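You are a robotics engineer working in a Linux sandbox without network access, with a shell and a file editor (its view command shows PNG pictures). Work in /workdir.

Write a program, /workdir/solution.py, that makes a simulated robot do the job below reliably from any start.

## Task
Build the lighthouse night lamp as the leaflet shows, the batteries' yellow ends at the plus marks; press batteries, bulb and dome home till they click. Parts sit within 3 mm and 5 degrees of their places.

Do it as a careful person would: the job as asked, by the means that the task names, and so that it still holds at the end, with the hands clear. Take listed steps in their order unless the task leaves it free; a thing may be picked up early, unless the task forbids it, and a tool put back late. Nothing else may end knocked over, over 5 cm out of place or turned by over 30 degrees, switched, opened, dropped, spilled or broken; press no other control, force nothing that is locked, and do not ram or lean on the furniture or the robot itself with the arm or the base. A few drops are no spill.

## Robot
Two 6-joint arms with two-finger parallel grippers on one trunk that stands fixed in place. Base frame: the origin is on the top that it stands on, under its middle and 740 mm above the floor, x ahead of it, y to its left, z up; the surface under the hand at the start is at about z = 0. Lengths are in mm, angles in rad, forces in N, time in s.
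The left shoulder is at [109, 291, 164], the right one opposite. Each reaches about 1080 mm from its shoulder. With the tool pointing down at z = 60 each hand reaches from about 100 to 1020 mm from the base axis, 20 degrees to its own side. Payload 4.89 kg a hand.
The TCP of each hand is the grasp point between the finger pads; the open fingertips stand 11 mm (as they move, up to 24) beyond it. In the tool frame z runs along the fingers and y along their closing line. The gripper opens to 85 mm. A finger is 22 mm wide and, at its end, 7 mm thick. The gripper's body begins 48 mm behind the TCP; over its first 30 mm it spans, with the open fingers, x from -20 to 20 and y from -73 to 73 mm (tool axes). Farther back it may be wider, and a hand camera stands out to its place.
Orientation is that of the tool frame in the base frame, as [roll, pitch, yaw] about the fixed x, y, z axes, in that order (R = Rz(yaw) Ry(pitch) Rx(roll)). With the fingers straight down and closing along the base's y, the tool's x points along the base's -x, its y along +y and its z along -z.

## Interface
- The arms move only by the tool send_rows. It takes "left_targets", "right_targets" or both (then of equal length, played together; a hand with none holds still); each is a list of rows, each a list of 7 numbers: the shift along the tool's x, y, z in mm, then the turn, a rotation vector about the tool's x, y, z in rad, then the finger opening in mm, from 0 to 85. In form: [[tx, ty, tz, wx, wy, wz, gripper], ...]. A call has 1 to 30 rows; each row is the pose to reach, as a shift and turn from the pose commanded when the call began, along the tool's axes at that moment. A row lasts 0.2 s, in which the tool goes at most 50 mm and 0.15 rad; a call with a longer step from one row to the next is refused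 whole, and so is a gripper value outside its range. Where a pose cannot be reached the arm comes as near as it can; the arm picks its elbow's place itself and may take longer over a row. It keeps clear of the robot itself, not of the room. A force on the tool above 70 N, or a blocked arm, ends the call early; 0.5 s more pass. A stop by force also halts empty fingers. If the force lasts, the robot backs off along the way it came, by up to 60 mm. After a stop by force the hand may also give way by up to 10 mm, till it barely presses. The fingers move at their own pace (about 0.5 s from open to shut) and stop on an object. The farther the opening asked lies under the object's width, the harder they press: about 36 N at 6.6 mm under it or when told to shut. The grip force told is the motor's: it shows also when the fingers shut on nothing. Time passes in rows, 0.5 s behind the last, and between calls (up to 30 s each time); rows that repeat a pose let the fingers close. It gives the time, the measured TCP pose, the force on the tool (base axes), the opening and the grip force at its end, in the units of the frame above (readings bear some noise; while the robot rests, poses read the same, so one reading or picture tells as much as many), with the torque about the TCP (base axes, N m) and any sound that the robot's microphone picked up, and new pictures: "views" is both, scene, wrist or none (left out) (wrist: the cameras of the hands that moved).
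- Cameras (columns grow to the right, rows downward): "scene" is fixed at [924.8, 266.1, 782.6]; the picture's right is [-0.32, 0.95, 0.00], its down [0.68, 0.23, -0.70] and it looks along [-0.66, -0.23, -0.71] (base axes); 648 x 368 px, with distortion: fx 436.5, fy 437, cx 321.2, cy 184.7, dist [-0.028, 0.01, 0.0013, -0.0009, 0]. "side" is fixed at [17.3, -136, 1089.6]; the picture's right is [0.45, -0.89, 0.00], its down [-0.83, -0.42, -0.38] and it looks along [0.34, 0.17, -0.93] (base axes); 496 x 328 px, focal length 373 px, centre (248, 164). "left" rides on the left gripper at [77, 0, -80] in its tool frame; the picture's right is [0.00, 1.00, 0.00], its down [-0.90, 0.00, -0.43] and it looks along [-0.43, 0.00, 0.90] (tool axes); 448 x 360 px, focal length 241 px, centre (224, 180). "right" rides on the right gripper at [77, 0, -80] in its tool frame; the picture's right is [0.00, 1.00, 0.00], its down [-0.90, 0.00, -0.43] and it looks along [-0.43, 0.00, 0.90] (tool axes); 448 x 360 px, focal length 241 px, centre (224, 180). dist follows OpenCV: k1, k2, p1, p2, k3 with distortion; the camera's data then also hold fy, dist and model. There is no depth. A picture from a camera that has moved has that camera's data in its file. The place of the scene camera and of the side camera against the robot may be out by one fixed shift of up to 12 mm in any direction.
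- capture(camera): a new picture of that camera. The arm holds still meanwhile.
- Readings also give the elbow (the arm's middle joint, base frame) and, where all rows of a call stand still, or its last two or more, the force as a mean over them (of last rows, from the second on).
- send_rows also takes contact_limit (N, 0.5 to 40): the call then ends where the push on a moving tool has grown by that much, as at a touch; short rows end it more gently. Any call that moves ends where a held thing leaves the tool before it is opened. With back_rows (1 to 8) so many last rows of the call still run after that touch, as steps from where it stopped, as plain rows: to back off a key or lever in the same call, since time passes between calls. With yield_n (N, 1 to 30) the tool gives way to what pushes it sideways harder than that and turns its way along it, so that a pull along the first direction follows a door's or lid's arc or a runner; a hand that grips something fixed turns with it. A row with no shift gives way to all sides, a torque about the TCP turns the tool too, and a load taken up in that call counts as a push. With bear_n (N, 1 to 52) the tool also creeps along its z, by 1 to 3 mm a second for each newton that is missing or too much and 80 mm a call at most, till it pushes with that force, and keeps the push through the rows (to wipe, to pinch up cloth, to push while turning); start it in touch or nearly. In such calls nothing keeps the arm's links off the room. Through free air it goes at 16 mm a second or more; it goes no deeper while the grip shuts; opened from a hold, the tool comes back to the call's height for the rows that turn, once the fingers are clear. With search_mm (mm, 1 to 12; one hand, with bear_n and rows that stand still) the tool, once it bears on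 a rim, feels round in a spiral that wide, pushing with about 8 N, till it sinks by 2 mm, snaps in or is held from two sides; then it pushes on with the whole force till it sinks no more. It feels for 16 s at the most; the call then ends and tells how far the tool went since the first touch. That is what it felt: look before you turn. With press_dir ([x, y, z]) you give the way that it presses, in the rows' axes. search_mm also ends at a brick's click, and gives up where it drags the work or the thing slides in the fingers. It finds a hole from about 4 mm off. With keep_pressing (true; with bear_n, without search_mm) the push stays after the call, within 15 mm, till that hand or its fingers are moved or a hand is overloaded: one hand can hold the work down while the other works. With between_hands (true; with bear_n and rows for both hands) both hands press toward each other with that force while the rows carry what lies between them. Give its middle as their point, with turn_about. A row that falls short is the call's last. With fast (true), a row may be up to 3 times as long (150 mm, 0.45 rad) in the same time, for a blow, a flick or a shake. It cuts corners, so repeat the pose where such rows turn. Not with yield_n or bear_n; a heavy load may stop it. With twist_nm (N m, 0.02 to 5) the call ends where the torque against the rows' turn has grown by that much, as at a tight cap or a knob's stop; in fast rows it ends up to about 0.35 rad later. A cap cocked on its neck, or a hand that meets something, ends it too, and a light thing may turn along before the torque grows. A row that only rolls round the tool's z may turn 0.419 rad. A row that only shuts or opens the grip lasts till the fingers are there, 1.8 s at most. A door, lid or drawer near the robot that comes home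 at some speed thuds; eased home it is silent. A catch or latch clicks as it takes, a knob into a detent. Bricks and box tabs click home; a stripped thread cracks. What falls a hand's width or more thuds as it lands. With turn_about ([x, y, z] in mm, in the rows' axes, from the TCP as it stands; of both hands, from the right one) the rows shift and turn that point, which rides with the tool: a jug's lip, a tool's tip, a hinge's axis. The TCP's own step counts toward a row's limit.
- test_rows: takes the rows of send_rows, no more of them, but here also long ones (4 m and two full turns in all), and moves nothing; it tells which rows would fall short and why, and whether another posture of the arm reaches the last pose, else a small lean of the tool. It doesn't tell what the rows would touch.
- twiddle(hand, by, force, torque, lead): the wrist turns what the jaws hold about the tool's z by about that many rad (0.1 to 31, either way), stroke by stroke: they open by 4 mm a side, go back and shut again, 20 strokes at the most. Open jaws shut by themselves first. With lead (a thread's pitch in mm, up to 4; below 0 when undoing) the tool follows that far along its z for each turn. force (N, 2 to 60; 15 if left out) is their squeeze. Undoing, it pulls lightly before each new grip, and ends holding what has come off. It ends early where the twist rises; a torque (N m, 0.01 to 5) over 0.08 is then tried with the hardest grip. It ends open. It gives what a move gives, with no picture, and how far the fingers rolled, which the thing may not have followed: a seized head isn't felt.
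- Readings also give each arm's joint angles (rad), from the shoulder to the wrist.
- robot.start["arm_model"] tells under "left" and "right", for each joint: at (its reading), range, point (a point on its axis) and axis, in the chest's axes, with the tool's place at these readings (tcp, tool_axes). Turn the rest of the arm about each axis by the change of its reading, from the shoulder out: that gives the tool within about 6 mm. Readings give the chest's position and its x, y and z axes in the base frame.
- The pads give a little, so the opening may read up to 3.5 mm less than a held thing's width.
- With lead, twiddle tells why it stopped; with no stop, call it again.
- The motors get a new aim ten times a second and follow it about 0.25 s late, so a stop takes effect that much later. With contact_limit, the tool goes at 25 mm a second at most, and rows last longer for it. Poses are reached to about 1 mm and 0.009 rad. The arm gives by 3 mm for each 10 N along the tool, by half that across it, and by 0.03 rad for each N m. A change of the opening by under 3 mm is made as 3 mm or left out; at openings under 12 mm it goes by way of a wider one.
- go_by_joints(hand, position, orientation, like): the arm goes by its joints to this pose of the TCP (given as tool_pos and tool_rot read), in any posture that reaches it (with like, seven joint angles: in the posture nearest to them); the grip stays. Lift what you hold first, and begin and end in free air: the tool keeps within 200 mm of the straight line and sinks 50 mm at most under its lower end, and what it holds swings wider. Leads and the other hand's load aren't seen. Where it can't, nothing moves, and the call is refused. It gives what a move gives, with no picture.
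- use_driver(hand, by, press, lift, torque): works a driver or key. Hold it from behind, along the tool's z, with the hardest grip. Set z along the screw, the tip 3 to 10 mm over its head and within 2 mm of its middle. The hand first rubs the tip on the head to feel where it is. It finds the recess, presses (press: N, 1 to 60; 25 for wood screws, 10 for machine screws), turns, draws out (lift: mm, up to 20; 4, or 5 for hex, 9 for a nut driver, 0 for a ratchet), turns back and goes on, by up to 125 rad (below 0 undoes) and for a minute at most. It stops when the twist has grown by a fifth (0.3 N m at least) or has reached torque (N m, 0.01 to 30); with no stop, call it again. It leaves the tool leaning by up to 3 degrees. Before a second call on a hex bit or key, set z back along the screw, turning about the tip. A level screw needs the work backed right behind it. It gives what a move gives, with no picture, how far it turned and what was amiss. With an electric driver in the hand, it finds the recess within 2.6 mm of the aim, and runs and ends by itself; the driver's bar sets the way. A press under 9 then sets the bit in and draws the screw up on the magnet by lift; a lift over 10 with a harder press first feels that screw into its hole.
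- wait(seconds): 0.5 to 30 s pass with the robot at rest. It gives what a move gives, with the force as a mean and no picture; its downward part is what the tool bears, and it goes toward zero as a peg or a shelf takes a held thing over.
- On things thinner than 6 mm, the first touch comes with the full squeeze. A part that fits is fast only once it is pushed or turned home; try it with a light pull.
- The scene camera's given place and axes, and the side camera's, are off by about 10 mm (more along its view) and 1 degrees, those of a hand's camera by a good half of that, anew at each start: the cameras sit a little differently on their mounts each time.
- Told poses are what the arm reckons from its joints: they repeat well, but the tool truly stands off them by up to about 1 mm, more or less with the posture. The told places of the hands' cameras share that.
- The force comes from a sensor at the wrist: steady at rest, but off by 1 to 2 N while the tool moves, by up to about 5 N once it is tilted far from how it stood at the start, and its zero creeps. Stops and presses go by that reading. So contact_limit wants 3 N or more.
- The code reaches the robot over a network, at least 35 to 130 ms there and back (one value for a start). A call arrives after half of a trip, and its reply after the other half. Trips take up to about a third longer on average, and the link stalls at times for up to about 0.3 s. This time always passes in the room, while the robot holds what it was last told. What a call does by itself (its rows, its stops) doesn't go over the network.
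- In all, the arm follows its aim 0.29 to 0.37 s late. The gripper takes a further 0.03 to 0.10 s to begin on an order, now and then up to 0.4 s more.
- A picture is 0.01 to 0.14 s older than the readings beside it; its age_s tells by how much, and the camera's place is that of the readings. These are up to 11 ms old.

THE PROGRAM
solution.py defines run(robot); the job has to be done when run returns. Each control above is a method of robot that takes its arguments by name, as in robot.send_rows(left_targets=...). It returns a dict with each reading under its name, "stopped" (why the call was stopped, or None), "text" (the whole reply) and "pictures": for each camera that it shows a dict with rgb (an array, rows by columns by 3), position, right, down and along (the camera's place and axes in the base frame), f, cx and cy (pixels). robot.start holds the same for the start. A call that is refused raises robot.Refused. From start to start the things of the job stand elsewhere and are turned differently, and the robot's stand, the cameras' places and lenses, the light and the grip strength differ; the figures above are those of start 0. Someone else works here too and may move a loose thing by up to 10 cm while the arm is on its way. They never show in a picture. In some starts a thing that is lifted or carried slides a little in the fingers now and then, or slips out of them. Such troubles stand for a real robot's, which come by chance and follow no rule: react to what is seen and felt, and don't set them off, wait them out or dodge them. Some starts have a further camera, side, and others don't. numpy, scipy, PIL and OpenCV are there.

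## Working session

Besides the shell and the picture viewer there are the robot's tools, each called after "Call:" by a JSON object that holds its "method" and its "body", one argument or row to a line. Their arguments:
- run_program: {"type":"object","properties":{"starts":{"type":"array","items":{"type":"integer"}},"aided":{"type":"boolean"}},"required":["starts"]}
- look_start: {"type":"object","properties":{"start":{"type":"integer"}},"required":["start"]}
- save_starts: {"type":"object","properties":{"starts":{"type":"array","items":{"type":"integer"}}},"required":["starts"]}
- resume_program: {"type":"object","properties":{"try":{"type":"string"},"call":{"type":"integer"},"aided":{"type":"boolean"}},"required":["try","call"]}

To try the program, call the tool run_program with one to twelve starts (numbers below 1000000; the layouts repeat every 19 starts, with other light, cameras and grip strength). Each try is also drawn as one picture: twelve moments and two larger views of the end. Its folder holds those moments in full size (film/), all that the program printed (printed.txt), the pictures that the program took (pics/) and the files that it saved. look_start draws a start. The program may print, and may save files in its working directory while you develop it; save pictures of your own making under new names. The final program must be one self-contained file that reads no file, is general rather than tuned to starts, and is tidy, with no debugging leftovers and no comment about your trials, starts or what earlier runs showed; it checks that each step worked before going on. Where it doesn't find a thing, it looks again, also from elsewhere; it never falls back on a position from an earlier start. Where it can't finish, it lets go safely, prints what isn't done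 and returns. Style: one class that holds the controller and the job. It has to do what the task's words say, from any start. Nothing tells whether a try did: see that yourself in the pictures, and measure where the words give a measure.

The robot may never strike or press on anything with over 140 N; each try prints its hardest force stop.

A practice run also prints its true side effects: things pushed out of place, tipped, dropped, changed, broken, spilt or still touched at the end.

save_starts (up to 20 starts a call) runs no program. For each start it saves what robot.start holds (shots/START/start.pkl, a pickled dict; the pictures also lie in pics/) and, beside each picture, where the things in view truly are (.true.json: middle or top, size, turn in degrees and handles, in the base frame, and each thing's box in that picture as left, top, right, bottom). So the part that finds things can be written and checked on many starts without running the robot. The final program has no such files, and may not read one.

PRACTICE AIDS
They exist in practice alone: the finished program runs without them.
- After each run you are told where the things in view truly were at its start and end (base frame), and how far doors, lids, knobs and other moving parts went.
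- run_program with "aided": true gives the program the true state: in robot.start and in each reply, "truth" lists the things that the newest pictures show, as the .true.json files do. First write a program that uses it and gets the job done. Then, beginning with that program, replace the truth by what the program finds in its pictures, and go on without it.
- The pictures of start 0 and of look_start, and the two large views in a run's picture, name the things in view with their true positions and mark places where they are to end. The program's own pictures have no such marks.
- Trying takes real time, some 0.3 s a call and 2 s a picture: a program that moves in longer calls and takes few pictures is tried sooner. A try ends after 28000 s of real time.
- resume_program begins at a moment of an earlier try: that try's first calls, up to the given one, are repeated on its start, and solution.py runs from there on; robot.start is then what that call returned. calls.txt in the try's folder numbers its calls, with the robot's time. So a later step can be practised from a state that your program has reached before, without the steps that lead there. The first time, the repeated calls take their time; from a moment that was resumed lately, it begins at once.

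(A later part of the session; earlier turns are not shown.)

```bash
cd /workdir; cat src/35_kit.py src/40_vision.py
```

```text
# ---------------------------------------------------------------------------- the kit
# A part's frame lies in the middle of its underside. The base's frame has the trees at -y and the plus marks at +x.

HOUSE_AT, TOWER_AT, PEGS = (40.0, 16.0), (-64.0, 14.0), ((-22.0, -52.2), (91.0, -52.2))
BOARD_TOP, ISLAND_TOP = 9.0, 20.0
SHORE = ((-54.3, 71.9), (74.9, 69.1), (108.6, 28.9), (111.9, -47.8), (87.9, -71.1), (-18.0, -73.7), (-78.9, -56.3),
         (-106.1, -18.4), (-100.3, 48.2))
HOLDER_AT, HOLDER_SEAT = (-345.0, -100.0), 2.8


def island():
    """The base with its battery holder, as a shape and as solids."""
    middle = shift(*HOUSE_AT, 0)
    shore = [(x, y, ISLAND_TOP) for x, y in SHORE]
    pieces = [slab("blue", (-125, 125), (-85, 85), (0, 6.4)),
              piece("grey", shore + [(1.068 * x, 1.062 * y, 6.4) for x, y in SHORE]),
              piece("grey", shore + [(x, y, z + 0.1) for x, y, z in shore], clear=True),
              lathe("grey", [(24.1, 20), (24.1, 24.2)], TOWER_AT), disc("grey", 23.5, 25.7, TOWER_AT),
              disc("yellow", 4.6, 25.8, TOWER_AT)]
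    solids = [block((-125, -85, 0), (125, 85, 6.4)), block((-112, -76, 0), (117, 76, 20)), drum(24.2, 20, 26, *TOWER_AT)]
    for peg in PEGS:
        pieces += [lathe("grey", [(2.6, 20), (2.6, 27.6)], peg), disc("grey", 2.6, 27.6, peg)]
        solids.append(drum(2.6, 20, 28, *peg))
    for s, t in itertools.product((1, -1), repeat=2):
        pieces.append(slab("white", (30.2 * s, 43.6 * s), (34.9 * t, 39.1 * t), (19.9, 20.1), middle))
        walls = [((15.4 * s, 20.8 * s), (15.5 * t + 8 * u, 15.5 * t + 10.2 * u), (20, 30.8)) for u in (1, -1)]
        walls.append(((29.8 * s, 33.3 * s), (19.2 * t, 26.3 * t), (20, 25.4)))
        if s > 0:
            pieces.append(slab("white", (34.8, 39), (30.3 * t, 43.7 * t), (19.9, 20.1), middle))
        if t > 0:
            walls.append(((25.8 * s, 28.9 * s), (-22.7, 22.7), (20, 32.8)))
        pieces += [slab("black", *wall, middle) for wall in walls]
        solids += placed(middle, [block(np.min(wall, 1), np.max(wall, 1)) for wall in walls])
    return shape_of(pieces), solids


def kind_of(name, pieces, solids, places, grips, tips, folds=0, depth=6.0, catch=0.0, centre=None, usual=(0,)):
    """A kind of part.

    places: where it belongs on the base. grips: (height, width, closing line or None for any).
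    tips: the turns, in degrees, that lay it into its other poses of rest. folds: how often it
    looks the same in a turn (0 if always). depth: how far it sinks into its seat.
    catch: how much of that it has to be pressed, till it clicks.
    """
    shape = shape_of(pieces)
    centre = shape.middle if centre is None else centre * Z
    rests = [turn(np.array(tip) * DEG) @ shift(*-centre) for tip in [0 * Z, *tips]]
    return Record(name=name, shape=shape, colour=pieces[0].colour, solids=solids, places=places, grips=grips, folds=folds,
                  rests=[shift(0, 0, -carry(rest, shape.points)[:, 2].min()) @ rest for rest in rests], depth=depth,
                  catch=catch, centre=centre, usual=usual, skin=skin(solids, 5.0), size=np.ptp(shape.points, axis=0))


def ring(name, colour, radius, level):
    pieces = [lathe(colour, [(radius, 0), (radius - 2, 29.8)]), disc(colour, radius - 2, 29.8),
              lathe(colour, [(radius - 6.2, 29.8), (radius - 6.2, 34.8), (radius - 7.6, 36)]),
              disc(colour, radius - 7.6, 36), disc("yellow", 4.9, 36.1)]
    if colour == "white":
        pieces += [slab("black", (-2.2, 2.2), (radius - 1.7, radius - 0.7), (12.4, 20), turn(Z * k * np.pi / 2)) for k in range(4)]
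    return kind_of(name, pieces, [drum(radius, 0, 15), drum(radius - 1, 15, 30), drum(radius - 6, 30, 36)],
                   [shift(*TOWER_AT, ISLAND_TOP + 30 * level)], [(15, 2 * radius - 1, None)], [94 * Y, 180 * Y],
                   4 * (colour == "white"))


def kit():
    """The kinds of parts in the leaflet's order."""
    house = [slab("white", (-37, 37), (-30, 30), (0, 39.9)),
             slab("white", (-33.6, 33.6), (-26.6, 26.6), (39.8, 39.9), clear=True, hollow=True)]
    for side in (np.eye(4), turn(Z * np.pi)):
        house += [slab("blue", (-6.1, 6.1), (30, 30.4), (0.1, 25.3), side), slab("black", (37, 37.4), (-6.6, 6.6), (16, 27.2), side)]
        house += [slab("black", (14.3 * s, 27.5 * s), (30, 30.4), (16, 27.2), side) for s in (1, -1)]
    gable = ((-32.6, 6.3), (32.6, 6.3), (-32.6, 7.3), (32.6, 7.3), (0, 27))
    roof = [piece("red", [(x, y, z) for x in (-40, 40) for y, z in gable]), slab("grey", (-8, 8), (-7, 7), (15, 45.8)),
            slab("black", (-3.8, 3.8), (-3.8, 3.8), (45.8, 46)), slab("red", (-33, 33), (-26, 26), (0, 6.3), faint=True)]
    slopes = [block((-40, -half, 0), (40, half, top)) for half, top in ((32.6, 12), (24, 17), (16, 22), (8, 27))]
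    crown = [(8.6, 11.1), (10.7, 15), (11.2, 21), (11.7, 28), (11.1, 36), (9.0, 44), (5.4, 50), (2.3, 55.6)]
    gallery = [lathe("black", [(27.6, 8.5), (27.6, 12)]), lathe("black", [(20.8, 0), (21, 8.5)]),
               lathe("black", [(27.9, 19.6), (27.9, 20.8)], clear=True), disc("black", 25, 19.8, clear=True, hollow=True),
               lathe("black", [(13.2, 12), (13.2, 15.6)]), disc("black", 13.2, 16.6), disc("black", 4.6, 16.7)]
    tube = [lathe("glass", [(16.5, 0), (16.5, 31.8)], clear=True), disc("glass", 16.5, 31.8, clear=True, faint=True)]
    tube += [disc("glass", 13.4, z, clear=True, hollow=True, faint=True) for z in (0.1, 31.8)]
    dome = [lathe("red", [(19.2, 4.6), (19.5, 9), (19, 13), (17, 17), (12.3, 21), (4, 24.5)]),
            lathe("red", [(12.6, 0), (12.6, 4.6)]), lathe("red", [(1.7, 22), (1.7, 31.2)])]
    bulb = [lathe("yellow", [(6.95, 5.2), (6.95, 17.8), (6.2, 20.7), (4.9, 22.7), (2.9, 24.4)]), lathe("grey", [(3.6, 0), (4, 1.2), (4, 5.2)])]
    cell = [lathe("blue", [(6.8, 0.5), (6.8, 32.9)]), lathe("yellow", [(7.1, 32.9), (7.1, 48.4)])]
    cradles = [shift(HOUSE_AT[0] - 25, HOUSE_AT[1] + y, 31) @ turn(Y * np.pi / 2) for y in (15.5, -15.5)]
    top = ISLAND_TOP + 120
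    return [
        kind_of("battery", cell, [drum(7, 0, 50)], cradles, [(25, 14, None), (25, 50, Z)], [90 * Y, 180 * Y],
                depth=8.8, catch=4.8, centre=25, usual=[1]),
        kind_of("house", house, [block((-37, -30, 0), (37, 30, 40))], [shift(*HOUSE_AT, ISLAND_TOP)],
                [(24, 60, Y), (24, 74, X)], [90 * X, 90 * Y, 180 * Y], 2, 5.5),
        kind_of("roof", roof, slopes + [block((-8, -7, 20), (8, 7, 46))], [shift(*HOUSE_AT, ISLAND_TOP + 34)],
                [(39, 14, Y), (39, 16, X)], [90 * Y, 124 * X], 2, centre=13),
        kind_of("tree", [lathe("green", crown), lathe("brown", [(6.6, 0), (6.6, 11.1)])],
                [drum(6.6, 0, 11), drum(11.7, 11, 44), drum(8, 44, 56)], [shift(*peg, ISLAND_TOP) for peg in PEGS],
                [(29, 23.5, None), (28, 56, Z)], [90 * Y], depth=8.0, usual=[0, 1]),
        ring("widest ring", "red", 29, 0), ring("second widest ring", "white", 27, 1),
        ring("second narrowest ring", "red", 25, 2), ring("narrowest ring", "white", 23, 3),
        kind_of("gallery", gallery, [drum(21, 0, 8.5), drum(27.6, 8.5, 12), drum(13.2, 12, 16.6), drum(28, 12, 21, bore=25)], [shift(*TOWER_AT, top)], [(13, 55.5, None)],
                [90 * Y, 180 * Y], centre=9),
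        kind_of("bulb", bulb, [drum(4, 0, 5), drum(7, 5, 25)], [shift(*TOWER_AT, top + 12.4)],
                [(14, 14, None), (16.5, 14, None), (19, 14, None), (11, 14, None), (12.4, 25, Z)],
                [90 * Y], depth=4.6, catch=2.2, centre=13.5, usual=[0, 1]),
        kind_of("tube", tube, [drum(16.5, 0, 32)], [shift(*TOWER_AT, top + 12)], [(19, 33, None), (23, 33, None)], [90 * Y], depth=4.6, usual=[0, 1]),
        kind_of("dome", dome, [drum(12.6, 0, 5), drum(19.5, 5, 18), drum(13, 18, 25), drum(2, 25, 32)],
                [shift(*TOWER_AT, top + 39.2)], [(10, 39, None)], [137 * Y], depth=4.8, catch=1.5, centre=12)]


BASE_SHAPE, BASE_SOLIDS = island()
KIT = kit()
BOARD_SOLIDS = [block((-390, -140, -BOARD_TOP), (390, 140, 0)), block((-132, -92, 0), (132, 92, 7)),
                drum(9, 0, 8, *HOLDER_AT), drum(3, 0, 8, -235, -100), drum(3, 0, 8, -170, -100)]
BOARD_SOLIDS += [block((x - 2.5, y - 10.5, 0), (x + 2.5, y + 10.5, 15)) for x in (177, 213) for y in (-57, -105)]
# Past the table's right edge stands a wall with a fire extinguisher.
ROOM_SOLIDS = [block((600, 225, -700), (1600, 600, 1500)), block((610, 50, -700), (1000, 260, 130))]
HOLDER_SHAPE = shape_of([lathe("grey", [(9, 0), (9, 8)]), disc("grey", 9, 8), disc("black", 4.3, 8.1)])
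LEAFLET_SOLIDS = [block((-4, -214, -30), (150, 214, 300))]
BOARD_SHAPE = shape_of([slab("grey", (x, x + 65), (y, y + 70), (-1, 0)) for x in range(-390, 390, 65) for y in range(-140, 140, 70)])
LEAFLET_SHAPE = shape_of([slab("white", (0, 2), (y, y + 70), (z, z + 74.25)) for y in range(-210, 210, 70) for z in np.arange(4) * 74.25])
FOOTINGS = {"roof": "house", "second widest ring": "widest ring", "second narrowest ring": "second widest ring",
            "narrowest ring": "second narrowest ring", "gallery": "narrowest ring", "bulb": "gallery", "tube": "gallery",
            "dome": "gallery"}


# ---------------------------------------------------------------------------- seeing


def likeness(colour, rgb):
    """How much pixels look like a colour: above 0 they pass for it, and 1 is a clear step."""
    red, green, blue = np.moveaxis(rgb, -1, 0) + 6
    total = red + green + blue
    if colour == "red":
        return ((red - green - 1.2 * np.maximum(green - blue, 0)) / total - 0.05) / 0.06
    if colour == "green":
        return ((green - np.maximum(red, blue)) / total - 0.01) / 0.04
    if colour == "yellow":
        return ((green - blue - 0.7 * np.maximum(red - green, 0)) / total - 0.085) / 0.05
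    if colour == "blue":
        return ((blue - red) / total - 0.11) / 0.05
    if colour == "brown":
        return (red - blue) / total / 0.04
    tint = np.abs(red - blue) / total
    if colour == "white":
        return (np.log(blue / 70) - 2.5 * tint) / 0.15
    if colour == "glass":
        return (np.log(blue / 55) - 3.5 * np.abs(red - 0.9 * blue) / total) / 0.12
    if colour == "black":
        return (np.log(190 / np.maximum(red, blue)) - 1.5 * tint) / 0.15
    return (0.085 - tint) / 0.04


def ramp(values):
    return np.clip(0.5 + 0.5 * values, 0, 1)


def project(view, points):
    """The pixels of points given in the camera's frame."""
    return points[:, :2] / np.maximum(points[:, 2:], 1) * view.focal + view.middle


def pixels_at(image, places):
    return cv2.remap(image, places.astype(np.float32), None, cv2.INTER_LINEAR, borderMode=cv2.BORDER_REPLICATE)


def cast(shape, origin, rays):
    """Where rays from one origin first meet a shape, in rays' lengths, and on which of its pieces."""
    if not len(shape.planes):
        return np.full(len(rays), np.inf), np.zeros(len(rays), int)
    slope = rays.astype(np.float32) @ shape.planes[:, :3].T
    reach = -(shape.planes @ np.append(origin, 1).astype(np.float32)) / np.where(slope == 0, 1e-9, slope)
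    enter = np.maximum.reduceat(np.where(slope < 0, reach, -np.inf), shape.firsts, axis=1)
    leave = np.minimum.reduceat(np.where(slope < 0, np.inf, reach), shape.firsts, axis=1)
    enter[(enter > leave) | (leave < 0)] = np.inf
    return enter.min(1), shape.opaque[enter.argmin(1)]


def screened(view, points, others):
    """Which points of the base frame the robot or other things hide from a view."""
    eye = view.camera[:3, 3]
    rays = points - eye
    lengths = np.linalg.norm(rays, axis=1)
    balls = view.balls[:, :3] - eye
    along = np.clip(unit(rays) @ balls.T, 0, lengths[:, None])
    hidden = ((balls ** 2).sum(1) - 2 * along * (unit(rays) @ balls.T) + along ** 2 < view.balls[:, 3] ** 2).any(1)
    for other in others + view.carried:
        middle = carry(other.frame, other.shape.middle) - eye
        nearest = np.clip(rays @ middle / lengths ** 2, 0, 1)[:, None] * rays
        near = ~hidden & (np.linalg.norm(nearest - middle, axis=1) < other.shape.radius)
        if near.any():
            reach = cast(other.shape, carry(inverse(other.frame), eye), rays[near] @ other.frame[:3, :3])[0]
            hidden[near] = (1 - reach) * lengths[near] > 2.5
    return hidden


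def outline(shape, frame, view, others, fineness=11):
    """Points on the edges that a shape shows in a view, or None if it shows too few."""
    local = inverse(view.camera) @ frame
    middle = carry(local, shape.middle)
    if middle[2] < 30:
        return None
    corners = carry(local, shape.points)
    flat = project(view, corners).astype(np.float32)
    step = np.clip(shape.radius * view.focal / middle[2], 22, 55) / fineness
    loops = [first + cv2.convexHull(flat[first:last], returnPoints=False)[:, 0] for first, last in shape.spans]
    starts, ends = np.concatenate(loops), np.concatenate([np.roll(loop, -1) for loop in loops])
    sides = flat[ends] - flat[starts]
    lengths = np.minimum(np.linalg.norm(sides, axis=1), 900) * (np.minimum(corners[starts, 2], corners[ends, 2]) > 20)
    marks = np.arange(step / 2, lengths.sum(), step)
    side = np.minimum(np.searchsorted(np.cumsum(lengths), marks), len(lengths) - 1)
    share = ((np.cumsum(lengths)[side] - marks) / (lengths[side] + 1e-9))[:, None]
    points = shape.points[starts[side]] * share + shape.points[ends[side]] * (1 - share)
    piece = np.repeat(np.arange(len(loops)), [len(loop) for loop in loops])[side]
    normals = unit(sides[side] @ np.array([[0.0, -1.0], [1.0, 0.0]]))
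    seen = carry(local, points)
    places = project(view, seen)
    beside = np.column_stack([(places + 0.6 * normals - view.middle) / view.focal, np.ones(len(places))])
    reach, behind = cast(shape, inverse(local)[:3, 3], beside @ local[:3, :3])
    open_to_view = reach > seen[:, 2] - 1.5
    keep = open_to_view & np.all((places > 4) & (places < np.array(view.image.shape[1::-1]) - 5), axis=1)
    if keep.sum() >= 8:
        keep[keep] = ~screened(view, carry(frame, points[keep]), others)
    if keep.sum() < 8:
        return None
    inner, outer = shape.colours[piece], np.where(np.isfinite(reach), shape.colours[behind], "")
    hollow = shape.hollow[piece]
    weights = np.where((inner == outer) | shape.faint[piece], 0.3, 1.0)
    return Record(points=points[keep], places=places[keep], normals=(normals * np.where(hollow, -1, 1)[:, None])[keep],
                  inner=inner[keep], outer=outer[keep], weights=weights[keep], view=view,
                  share=weights[keep].sum() / weights[open_to_view].sum())


def match(edges, reach):
    """Looks across each edge for the step of colour that it should show, up to so many pixels off."""
    offsets = np.arange(-np.ceil(reach) - 3, np.ceil(reach) + 3.1, 0.5)
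    strip = pixels_at(edges.view.image, edges.places[:, None] + offsets[:, None] * edges.normals[:, None])
    change = strip[:, 5:-3] - strip[:, 3:-5]
    light = change.mean(-1, keepdims=True)
    steps = np.sqrt(light[..., 0] ** 2 + 1.5 * ((change - light) ** 2).sum(-1)) / (strip[:, 4:-4].mean(-1) + 40)
    inside, outside, offsets = strip[:, 1:-7], strip[:, 7:-1], offsets[4:-4]
    fitting = np.ones_like(steps)
    for colour in set(edges.inner):
        chosen = edges.inner == colour
        ours, theirs = likeness(colour, inside[chosen]), likeness(colour, outside[chosen])
        stands_out = ramp(2 * (ours - theirs) - 0.4)
        stands_out[(edges.outer[chosen] == colour) | (colour in ("grey", "brown"))] = 1
        fitting[chosen] = ramp(ours + 0.5) * stands_out
    before, here, after = steps[:, :-2], steps[:, 1:-1], steps[:, 2:]
    merit = (here >= before) * (here > after) * fitting[:, 1:-1] * here ** 2 / (here ** 2 + 0.035 ** 2)
    best = (merit * np.sqrt(here) * np.exp(-0.5 * (offsets[1:-1] / (0.8 * reach)) ** 2)).argmax(1)
    row = np.arange(len(best))
    a, b, c = before[row, best], here[row, best], after[row, best]
    edges.offsets = offsets[1:-1][best] + np.clip(0.25 * (c - a) / (2 * b - a - c + 1e-9), -0.3, 0.3)
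    edges.merits = merit[row, best]
    edges.goals = edges.places + edges.offsets[:, None] * edges.normals
    return edges


def pulls(edges, frame, camera, reach):
    """Each edge's miss in pixels, its weight, and how the miss changes as the point moves (base axes)."""
    view, seen = edges.view, carry(inverse(camera) @ frame, edges.points)
    misses = ((project(view, seen) - edges.goals) * edges.normals).sum(1)
    slopes = np.column_stack([edges.normals, -(edges.normals * seen[:, :2]).sum(1) / seen[:, 2]]) * view.focal / seen[:, 2:]
    weights = edges.weights * edges.merits / (1 + (misses / (0.3 + 0.35 * reach)) ** 2) ** 2 / (0.5 + 0.2 * reach) ** 2
    return misses, weights, slopes @ camera[:3, :3].T


def support(edges):
    """The share of the edges that lie on a fitting step of colour."""
    return float(edges.weights @ (edges.merits * np.exp(-0.5 * (edges.offsets / 0.9) ** 2)) / edges.weights.sum())


def fit(shape, frame, views, others, slack, reaches=(6, 3, 2), axes=np.eye(3)):
    """Moves a shape from a first guess till its edges lie on those of the pictures.

    slack tells how far the guess may be off, along and about the three axes.
    """
    frame, moved, stiffness = frame.copy(), np.zeros(6), np.diag(1 / np.square(slack))
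    for reach in reaches:
        found = [match(edges, reach) for edges in (outline(shape, frame, view, others) for view in views) if edges]
        for _ in range(3 if found else 0):
            middle, lhs, rhs = carry(frame, shape.middle), stiffness.copy(), stiffness @ moved
            for edges in found:
                misses, weights, slopes = pulls(edges, frame, edges.view.camera, reach)
                rows = np.hstack([slopes @ axes, np.cross(carry(frame, edges.points) - middle, slopes) @ axes])
                lhs, rhs = lhs + 0.5 * rows.T @ (rows * weights[:, None]), rhs + 0.5 * rows.T @ (weights * misses)
            change = -np.linalg.solve(lhs, rhs)
            moved += change
            frame = shift(*(middle + axes @ change[:3])) @ turn(axes @ change[3:]) @ shift(*-middle) @ frame
    return judge(shape, frame, views, others)


def judge(shape, frame, views, others):
    """A pose with how well the pictures bear it out (score) and how much of it they show (shown)."""
    found = [match(edges, 2) for edges in (outline(shape, frame, view, others) for view in views) if edges]
    shown = sum(edges.share for edges in found)
    score = sum(support(edges) * edges.share for edges in found) / max(shown, 0.4)
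    return Record(frame=frame, score=score, shown=shown)


def mount_camera(shape, frame, views, lens, others, slack):
    """Fits a hand camera's mount together with the place and heading of a shape that stands level."""
    stiffness, moved = np.diag(1 / np.square([*slack, 12, 12, 15, 0.03, 0.03, 0.03])), np.zeros(9)
    for reach in (22, 16, 12, 8, 5, 3, 2, 2):
        for view in views:
            view.camera = view.tool @ lens
        found = [match(edges, reach) for edges in (outline(shape, frame, view, others) for view in views) if edges]
        for _ in range(4):
            lhs, rhs = stiffness.copy(), stiffness @ moved
            for edges in found:
                camera, points = edges.view.tool @ lens, carry(frame, edges.points)
                misses, weights, slopes = pulls(edges, frame, camera, reach)
                rows = np.hstack([slopes[:, :2], np.cross(points - frame[:3, 3], slopes)[:, 2:], -slopes @ camera[:3, :3],
                                  -np.cross(points - camera[:3, 3], slopes) @ camera[:3, :3]])
                lhs, rhs = lhs + rows.T @ (rows * weights[:, None]), rhs + rows.T @ (weights * misses)
            change = -np.linalg.solve(lhs, rhs)
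            moved += change
            frame = shift(change[0], change[1], 0) @ frame @ turn(Z * change[2])
            lens = lens @ shift(*change[3:6]) @ turn(change[6:])
    for view in views:
        view.camera = view.tool @ lens
    return frame, lens
```

```bash
cd /workdir; cat src/45_search.py src/48_grips.py
```

```text
# ---------------------------------------------------------------------------- finding things

WORK_LOW, WORK_HIGH = np.array([-20.0, -640.0]), np.array([640.0, 640.0])


def ground(base, points):
    """The height at which a part rests on the table, the board, the base or in the bulb's holder."""
    local = carry(inverse(base), points)[..., :2]
    x, y = np.moveaxis(np.abs(local), -1, 0)
    island = 6.4 * ((x < 125) & (y < 85)) + 13.6 * ((x < 106) & (y < 72))
    return BOARD_TOP * ((x < 390) & (y < 140)) + island + HOLDER_SEAT * (np.linalg.norm(local - HOLDER_AT, axis=-1) < 6)


def on_table(base, points):
    local = carry(inverse(base), points)
    return (np.abs(local[..., 0]) < 545) & (np.abs(local[..., 1] + 20) < 330)


def covered(view, things):
    """Which pixels of a picture some things cover."""
    mask = np.zeros(view.image.shape[:2], np.uint8)
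    for thing in things:
        corners = carry(inverse(view.camera) @ thing.frame, thing.shape.points)
        for first, last in thing.shape.spans:
            ahead = corners[first:last][corners[first:last, 2] > 5]
            if len(ahead) > 2:
                cv2.fillConvexPoly(mask, cv2.convexHull(np.clip(project(view, ahead), -9999, 9999).astype(np.int32)), 1)
    return mask


def spots(kind, view, base, others, low=WORK_LOW, high=WORK_HIGH):
    """Places where a view shows a patch of a kind's colour and about its size, as (strength, place)."""
    hidden, balls = covered(view, others), carry(inverse(view.camera), view.balls[:, :3])
    for pixel, depth, radius in zip(project(view, balls), balls[:, 2], view.balls[:, 3]):
        if depth > 1.5 * radius:
            cv2.circle(hidden, np.clip(pixel, -9999, 9999).astype(int).tolist(), int(radius * view.focal / depth), 1, -1)
    free, board = cv2.dilate(hidden, np.ones((5, 5))) == 0, covered(view, [Record(shape=BOARD_SHAPE, frame=base)]) > 0
    like = likeness(kind.colour, cv2.blur(view.image, (2, 2))).astype(np.float32)
    usual = np.zeros_like(like)
    for top in (board, ~board):
        usual[top] = np.median(like[top & free]) if (top & free).any() else 0
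    patches = np.clip(like - cv2.dilate(usual, np.ones((5, 5))) - 0.6, 0, 4) * ramp(like) * free
    cell, girth = 3.0, np.median(kind.size)
    grid = np.stack(np.meshgrid(np.arange(low[0], high[0], cell), np.arange(low[1], high[1], cell), [0.0]), -1)[:, :, 0]
    grid[..., 2] = (min(girth, kind.size[2]) + BOARD_TOP) / 2
    seen = carry(inverse(view.camera), grid)
    places = project(view, seen.reshape(-1, 3)).reshape(*grid.shape[:2], 2)
    inside = np.all((places > 0) & (places < view.image.shape[1::-1]), axis=-1) & (seen[..., 2] > 40) & on_table(base, grid)
    patches = pixels_at(patches, places) * inside
    patches -= cv2.morphologyEx(patches, cv2.MORPH_OPEN, np.ones((int(1.6 * girth / cell + 4),) * 2))
    response = cv2.GaussianBlur(patches, (0, 0), 0.38 * girth / cell)
    peaks = (response == cv2.dilate(response, np.ones((int(0.6 * girth / cell + 2),) * 2))) & (response > 0.25) & inside
    return list(zip(response[peaks] * np.minimum(1, 420 / seen[peaks][:, 2]), grid[peaks]))


def showing(views, point, radius, others, most=3):
    """The views that show most of a ball, and from nearest."""
    probes, ranked = point + radius * np.array([0 * X, X, -X, Y, -Y, Z / 2]), []
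    for view in views:
        seen = carry(inverse(view.camera), probes)
        pixels = project(view, seen)
        good = (seen[:, 2] > 40) & np.all((pixels > 4) & (pixels < np.array(view.image.shape[1::-1]) - 4), axis=1)
        share = np.mean(good & ~screened(view, probes, others)) if good.any() else 0
        if share >= 0.5:
            ranked.append((np.linalg.norm(seen[0]) / share ** 2, view))
    ranked.sort(key=lambda entry: entry[0])
    return [view for cost, view in ranked[:most] if cost < 1.8 * ranked[0][0]]


def scale_of(view, point):
    """How many pixels a mm spans at a point."""
    return view.focal / max(carry(inverse(view.camera), point)[2], 40)


def slope_field(view, colour, blur):
    """For each pixel, the direction in which a picture grows more like a colour."""
    if (colour, blur) not in view.fields:
        like = cv2.GaussianBlur(likeness(colour, view.image).astype(np.float32), (0, 0), 0.8 * blur)
        slope = np.dstack(np.gradient(like)[::-1]) * blur
        near = ramp(cv2.dilate(like, np.ones((4 * blur + 1,) * 2)) + 0.5)
        view.fields[colour, blur] = slope * (near / np.sqrt((slope ** 2).sum(-1) + 0.1))[..., None]
    return view.fields[colour, blur]


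def sweep(shape, frame, views, spread):
    """Slides a shape over the level to where its edges suit the pictures best: (merit, pose)."""
    scales = [scale_of(view, carry(frame, shape.middle)) for view in views]
    steps = np.linspace(-spread, spread, 2 * int(spread * min(max(scales), 0.9) / 2) + 3)
    moves = np.array([(x, y, 0) for x in steps for y in steps])
    merits = np.zeros(len(moves))
    for view, scale in zip(views, scales):
        edges = outline(shape, frame, view, [], 6)
        for colour in set(edges.inner) - {"grey", "brown"} if edges else ():
            chosen = (edges.inner == colour) & (edges.outer != colour)
            if chosen.any():
                seen = carry(inverse(view.camera) @ frame, edges.points[chosen]) + (moves @ view.camera[:3, :3])[:, None]
                places = project(view, seen.reshape(-1, 3)).reshape(len(moves), -1, 2)
                slopes = pixels_at(slope_field(view, colour, int(scale / 0.9 + 0.6) or 1), places)
                inward = -edges.normals[chosen] * edges.weights[chosen, None] * edges.share / edges.weights.sum()
                merits += np.einsum("mpk,pk->m", slopes, inward)
    return merits.max(), shift(*moves[merits.argmax()]) @ frame


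def guesses(kind, point, base, rests):
    """Poses in which a part may lie about a point: at rest on the level, or leaning off the board's edge."""
    local, size = carry(inverse(base), point), kind.size.max()
    beyond = np.abs(local[:2]) - (390, 140)
    levels = set(ground(base, point + 12 * np.array([X, -X, Y, -Y])))
    edges = np.flatnonzero((beyond > -12) & (beyond < 0.6 * size) & (beyond[::-1] < 15))
    for rest in rests:
        upright = abs(rest[2, 2]) > 0.99
        span = 360 if not upright else 360 / kind.folds if kind.folds else 1
        for angle in np.arange(0, span, 12 if size > 70 else 18):
            lying = turn(Z * angle * DEG) @ rest
            yield from (shift(point[0], point[1], level) @ lying for level in levels)
            for k, lean in itertools.product(edges, (0.22,) if size > 45 else (0.25, 0.5)):
                axis, height = np.cross(Z, base[:3, k] * np.sign(local[k])), carry(rest, kind.centre)[2]
                yield shift(point[0], point[1], height + 5) @ turn(axis * lean) @ shift(0, 0, -height) @ lying


def spot_fit(kind, point, views, base, others, rests, spread):
    """The best pose of a part near a point."""
    swept = sorted((sweep(kind.shape, guess, views[:2], spread) for guess in guesses(kind, point, base, rests)),
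                   key=lambda entry: -entry[0])
    wide = 5 * max(0.8, scale_of(views[0], point))
    return max((fit(kind.shape, frame, views, others, [4, 4, 1.5, 0.07, 0.07, 0.2], (wide, 0.6 * wide, 2, 2))
                for _, frame in swept[:4]), key=lambda found: found.score)


def candidates(kind, views, base, others, rests, wanted, **region):
    """Poses in which the views may show parts of some kind, the best first."""
    size, found, tried = kind.size.max(), [], []
    for _, point in sorted((s for view in views for s in spots(kind, view, base, others, **region)), key=lambda s: -s[0]):
        sure = [carry(f.frame, kind.centre) for f in found if f.score > 0.62 and f.shown > 0.9]
        if len(sure) >= wanted or len(tried) >= 45:
            break
        chosen = showing(views, point, 0.4 * size, others)
        if chosen and all(np.linalg.norm((point - other)[:2]) > 4 + 0.2 * size for other in tried + sure):
            tried.append(point)
            found.append(spot_fit(kind, point, chosen, base, others, rests, 8 + 0.25 * size))
            found = [f for f in found if not any(g.score > f.score and overlap(kind, f.frame, kind, g.frame) for g in found)]
    return sorted(found, key=lambda f: -f.score)


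def contains(kind, frame, points):
    """Whether any of some points lies inside a part."""
    return min(distance_to(solid, points).min() for solid in placed(frame, kind.solids)) < 0


def overlap(kind, frame, other, other_frame):
    """Whether two parts could not both be where they are thought to be."""
    return contains(other, other_frame, carry(frame, np.vstack([kind.centre, (kind.centre + kind.skin[::7, :3]) / 2])))


def settle(kind, frame, views, base, others, spread=3.0):
    """Fits a part that lies loose; if it may be at rest on the level, it is taken to be so (rest tells how)."""
    wide = max(3.0, 1.5 * spread * scale_of(views[0], frame[:3, 3]))
    free = fit(kind.shape, frame, views, others, [spread, spread, 2, 0.15, 0.15, 0.2], (wide, 0.6 * wide, 3, 2, 2))
    middle = carry(free.frame, kind.centre)
    level = ground(base, middle)
    free.rest = None
    # The pictures tell little about how a small round part leans.
    lean, margin = (14 * DEG, 0.2) if kind.size.max() < 30 else (8 * DEG, 0.07)
    for number, rest in enumerate(kind.rests):
        if kind.folds in (0, 4) and number:
            spun = free.frame @ turn(Z * (np.arctan2(*free.frame[2, 1::-1]) - np.arctan2(*rest[2, 1::-1]))) \
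                if abs(rest[2, 2]) < 0.99 else free.frame
        else:
            spun = max((free.frame @ turn(Z * np.pi * k) for k in range(1 + (kind.folds == 2))), key=lambda f: f[2, :3] @ rest[2, :3])
        height = level + carry(rest, kind.centre)[2]
        if angle_between(spun[2, :3], rest[2, :3]) < lean and abs(middle[2] - height) < 4:
            flat = shift(middle[0], middle[1], height) @ swing(spun[:3, :3] @ rest[2, :3], Z) @ shift(*-middle) @ spun
            found = fit(kind.shape, flat, views, others, [3, 3, 1e-3, 1e-4, 1e-4, 0.2], (3, 2, 2))
            if found.score > free.score - margin:
                found.rest = number
                return found
    return free


def fit_in_hand(kind, frame, view):
    """Fits a held part: as it was gripped, else slid along the fingers, else tipped between them."""
    axes, middle = view.tool[:3, :3], carry(frame, kind.centre)
    roll = 0.08 if kind.folds == 4 and abs(axes[:, 2] @ frame[:3, 2]) > 0.95 else 0.01
    best = Record(**vars(fit(kind.shape, frame, [view], [], [0.5, 0.3, 0.6, 0.01, 0.015, roll], (4, 3, 2), axes)), slid=False)
    for enough, margin, step, tilts, slack in ((0.72, 0.1, 2, (0,), [0.3, 0.3, 1.5, 0.01, 0.01, roll]),
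                                               (0.48, 0.25, 4, (0, 0.15, -0.15, 0.3, -0.3), [1, 0.3, 2, 0.01, 0.08, roll])):
        if best.score < enough:
            starts = [shift(*(middle + axes[:, 2] * along)) @ turn(axes[:, 1] * tilt) @ shift(*-middle) @ frame
                      for along in range(-12, 13, step) for tilt in tilts]
            found = max((fit(kind.shape, start, [view], [], slack, (4, 3, 2), axes) for start in starts),
                        key=lambda f: f.score - 0.012 * np.linalg.norm(carry(f.frame, kind.centre) - middle))
            if found.score > best.score + margin:
                best = Record(**vars(found), slid=True)
    return best


def misfit(kind, frame, goal):
    """How far a part is from a pose: aside, above, and in angle."""
    way = carry(frame, kind.centre) - carry(goal, kind.centre)
    angle = angle_between(frame[:3, 2], goal[:3, 2])
    if kind.folds == 2:
        angle = max(angle, abs(wrap(yaw_of(inverse(goal) @ frame), np.pi)))
    return Record(aside=np.hypot(way[0], way[1]), above=way[2], angle=angle)


def find_base(views):
    """The base's pose from the plate's blue, or None."""
    points = []
    for view in views:
        rows, columns = np.nonzero(cv2.erode(np.uint8(likeness("blue", view.image) > 2.2), np.ones((2, 2))))
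        rays = np.column_stack([(np.column_stack([columns, rows]) - view.middle) / view.focal, np.ones(len(rows))])
        rays = rays @ view.camera[:3, :3].T
        points.append(view.camera[:3, 3] + rays * ((BOARD_TOP + 6.4 - view.camera[2, 3]) / np.minimum(rays[:, 2:], -0.1)))
    cells = np.histogram2d(*np.vstack(points)[:, 1::-1].T, [np.arange(a, b, 4.0) for a, b in zip(WORK_LOW[::-1], WORK_HIGH[::-1])])[0]
    best = (0, None)
    for yaw in np.arange(0, 180, 4) * DEG:
        stencil = np.stack(np.meshgrid(*[np.arange(-160, 161, 4.0)] * 2, [0]), -1)[:, :, 0] @ turn(Z * yaw)[:3, :3]
        plate = (np.abs(stencil[..., 0]) < 125) & (np.abs(stencil[..., 1]) < 85)
        land = (np.abs(stencil[..., 0]) < 95) & (np.abs(stencil[..., 1]) < 62)
        merits = cv2.filter2D(np.float32(cells > 0), -1, np.float32(plate * 1.3 - land * 2.0 - 0.3), borderType=cv2.BORDER_CONSTANT)
        row, column = np.unravel_index(merits.argmax(), merits.shape)
        if merits.max() > best[0]:
            best = (merits.max(), shift(*(WORK_LOW + 4.0 * np.array([column, row]) + 2), BOARD_TOP) @ turn(Z * yaw))
    if best[0] < 120:
        return None
    found = [fit(BASE_SHAPE, best[1] @ turn(Z * flip), views, [], [15, 15, 12, 0.03, 0.03, 0.06], (12, 8, 5, 3, 2))
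             for flip in (0, np.pi)]
    frame = max(found, key=lambda f: f.score).frame
    return shift(frame[0, 3], frame[1, 3], BOARD_TOP) @ turn(Z * yaw_of(frame))


def find_leaflet(views, base):
    """The pose of the leaflet, which stands behind the board and leans back."""
    guess = base @ shift(0, 169, -BOARD_TOP) @ turn(Z * np.pi / 2) @ turn(Y * 26.5 * DEG)
    sheet = shape_of([slab("white", (0, 2), (-210, 210), (0, 297))])
    tried = [fit(sheet, shift(*base[:3, 0] * aside) @ guess, views, [], [12, 25, 0.1, 0.003, 0.003, 0.04], (14, 9, 5, 3, 2))
             for aside in range(-75, 76, 25)]
    return max(tried, key=lambda found: found.score)


# ---------------------------------------------------------------------------- ways to hold things

STEEPEST = 63 * DEG
SPINS = [turn(Z * angle * DEG) for angle in range(0, 360, 15)]


def levelled(kind, frame):
    """A pose of a round part, spun about its axis so that its y is level."""
    if kind.folds not in (0, 4) or abs(frame[2, 2]) > (0.9 if kind.folds else 0.9999):
        return frame
    return frame @ turn(Z * np.arctan2(frame[2, 1], frame[2, 0]))


def alike(kind, frame):
    """All poses in which a part looks as it does in this one."""
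    return [levelled(kind, frame) @ spin for spin in (SPINS[::len(SPINS) // kind.folds] if kind.folds else SPINS)]


def awkwardness(tool):
    """A cost for a tool that leans or closes askew; infinite if it leans too far."""
    lean = np.arccos(np.clip(-tool[2, 2], -1, 1))
    return np.inf if lean > STEEPEST or abs(tool[2, 1]) > 0.35 else (lean / 0.6) ** 2 + 0.5 * lean + 6 * abs(tool[2, 1])


def grips_on(kind, frame, skews):
    """Ways to take a part as it lies, each with the tool's pose in the part's frame (local) and a cost.

    With a skew the fingers come down turned by that angle, and their closing turns the part square to them.
    """
    for number, (height, width, line) in enumerate(kind.grips if skews == (0,) else kind.grips[:1]):
        for closing in [spin[:3, 1] for spin in SPINS] if line is None else (line, -line):
            for tilt in np.arange(0, 360, 15) * DEG:
                along = carry(turn(closing * tilt), X if closing[2] else -Z)
                axes = pose(np.column_stack([np.cross(closing, along), closing, along]))
                cost = awkwardness(frame @ axes) + (1.0 if line is Z else 0.15 * number)
                lean = (frame @ axes)[2, 0]
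                for inset, skew in itertools.product((11, 8.5, 7, 5.5, 4), skews) if np.isfinite(cost) else ():
                    # A leaning finger reaches lowest with one corner of its pad.
                    corner = np.sign(lean) * (PAD_HALF_WIDTH - inset) * (abs(lean) > 0.2)
                    span = width * np.cos(skew) + min(kind.size[2], 2 * PAD_HALF_WIDTH + width) * abs(np.sin(skew))
                    for aside in {0, corner, *((6.5, -6.5) if inset < 6 else ())}:
                        yield Record(local=shift(0, 0, height) @ axes @ shift(aside, 0, inset - fingertip(width)), width=width,
                                     span=span, skew=skew, cost=cost + 0.08 * (11 - inset) + 0.06 * abs(aside) + abs(skew))


def grip_pose(kind, frame, grip):
    """Where the tool has to be for a grip on a part."""
    middle = carry(frame, kind.centre)
    return shift(*middle) @ turn(Z * grip.skew) @ shift(*-middle) @ frame @ grip.local
```

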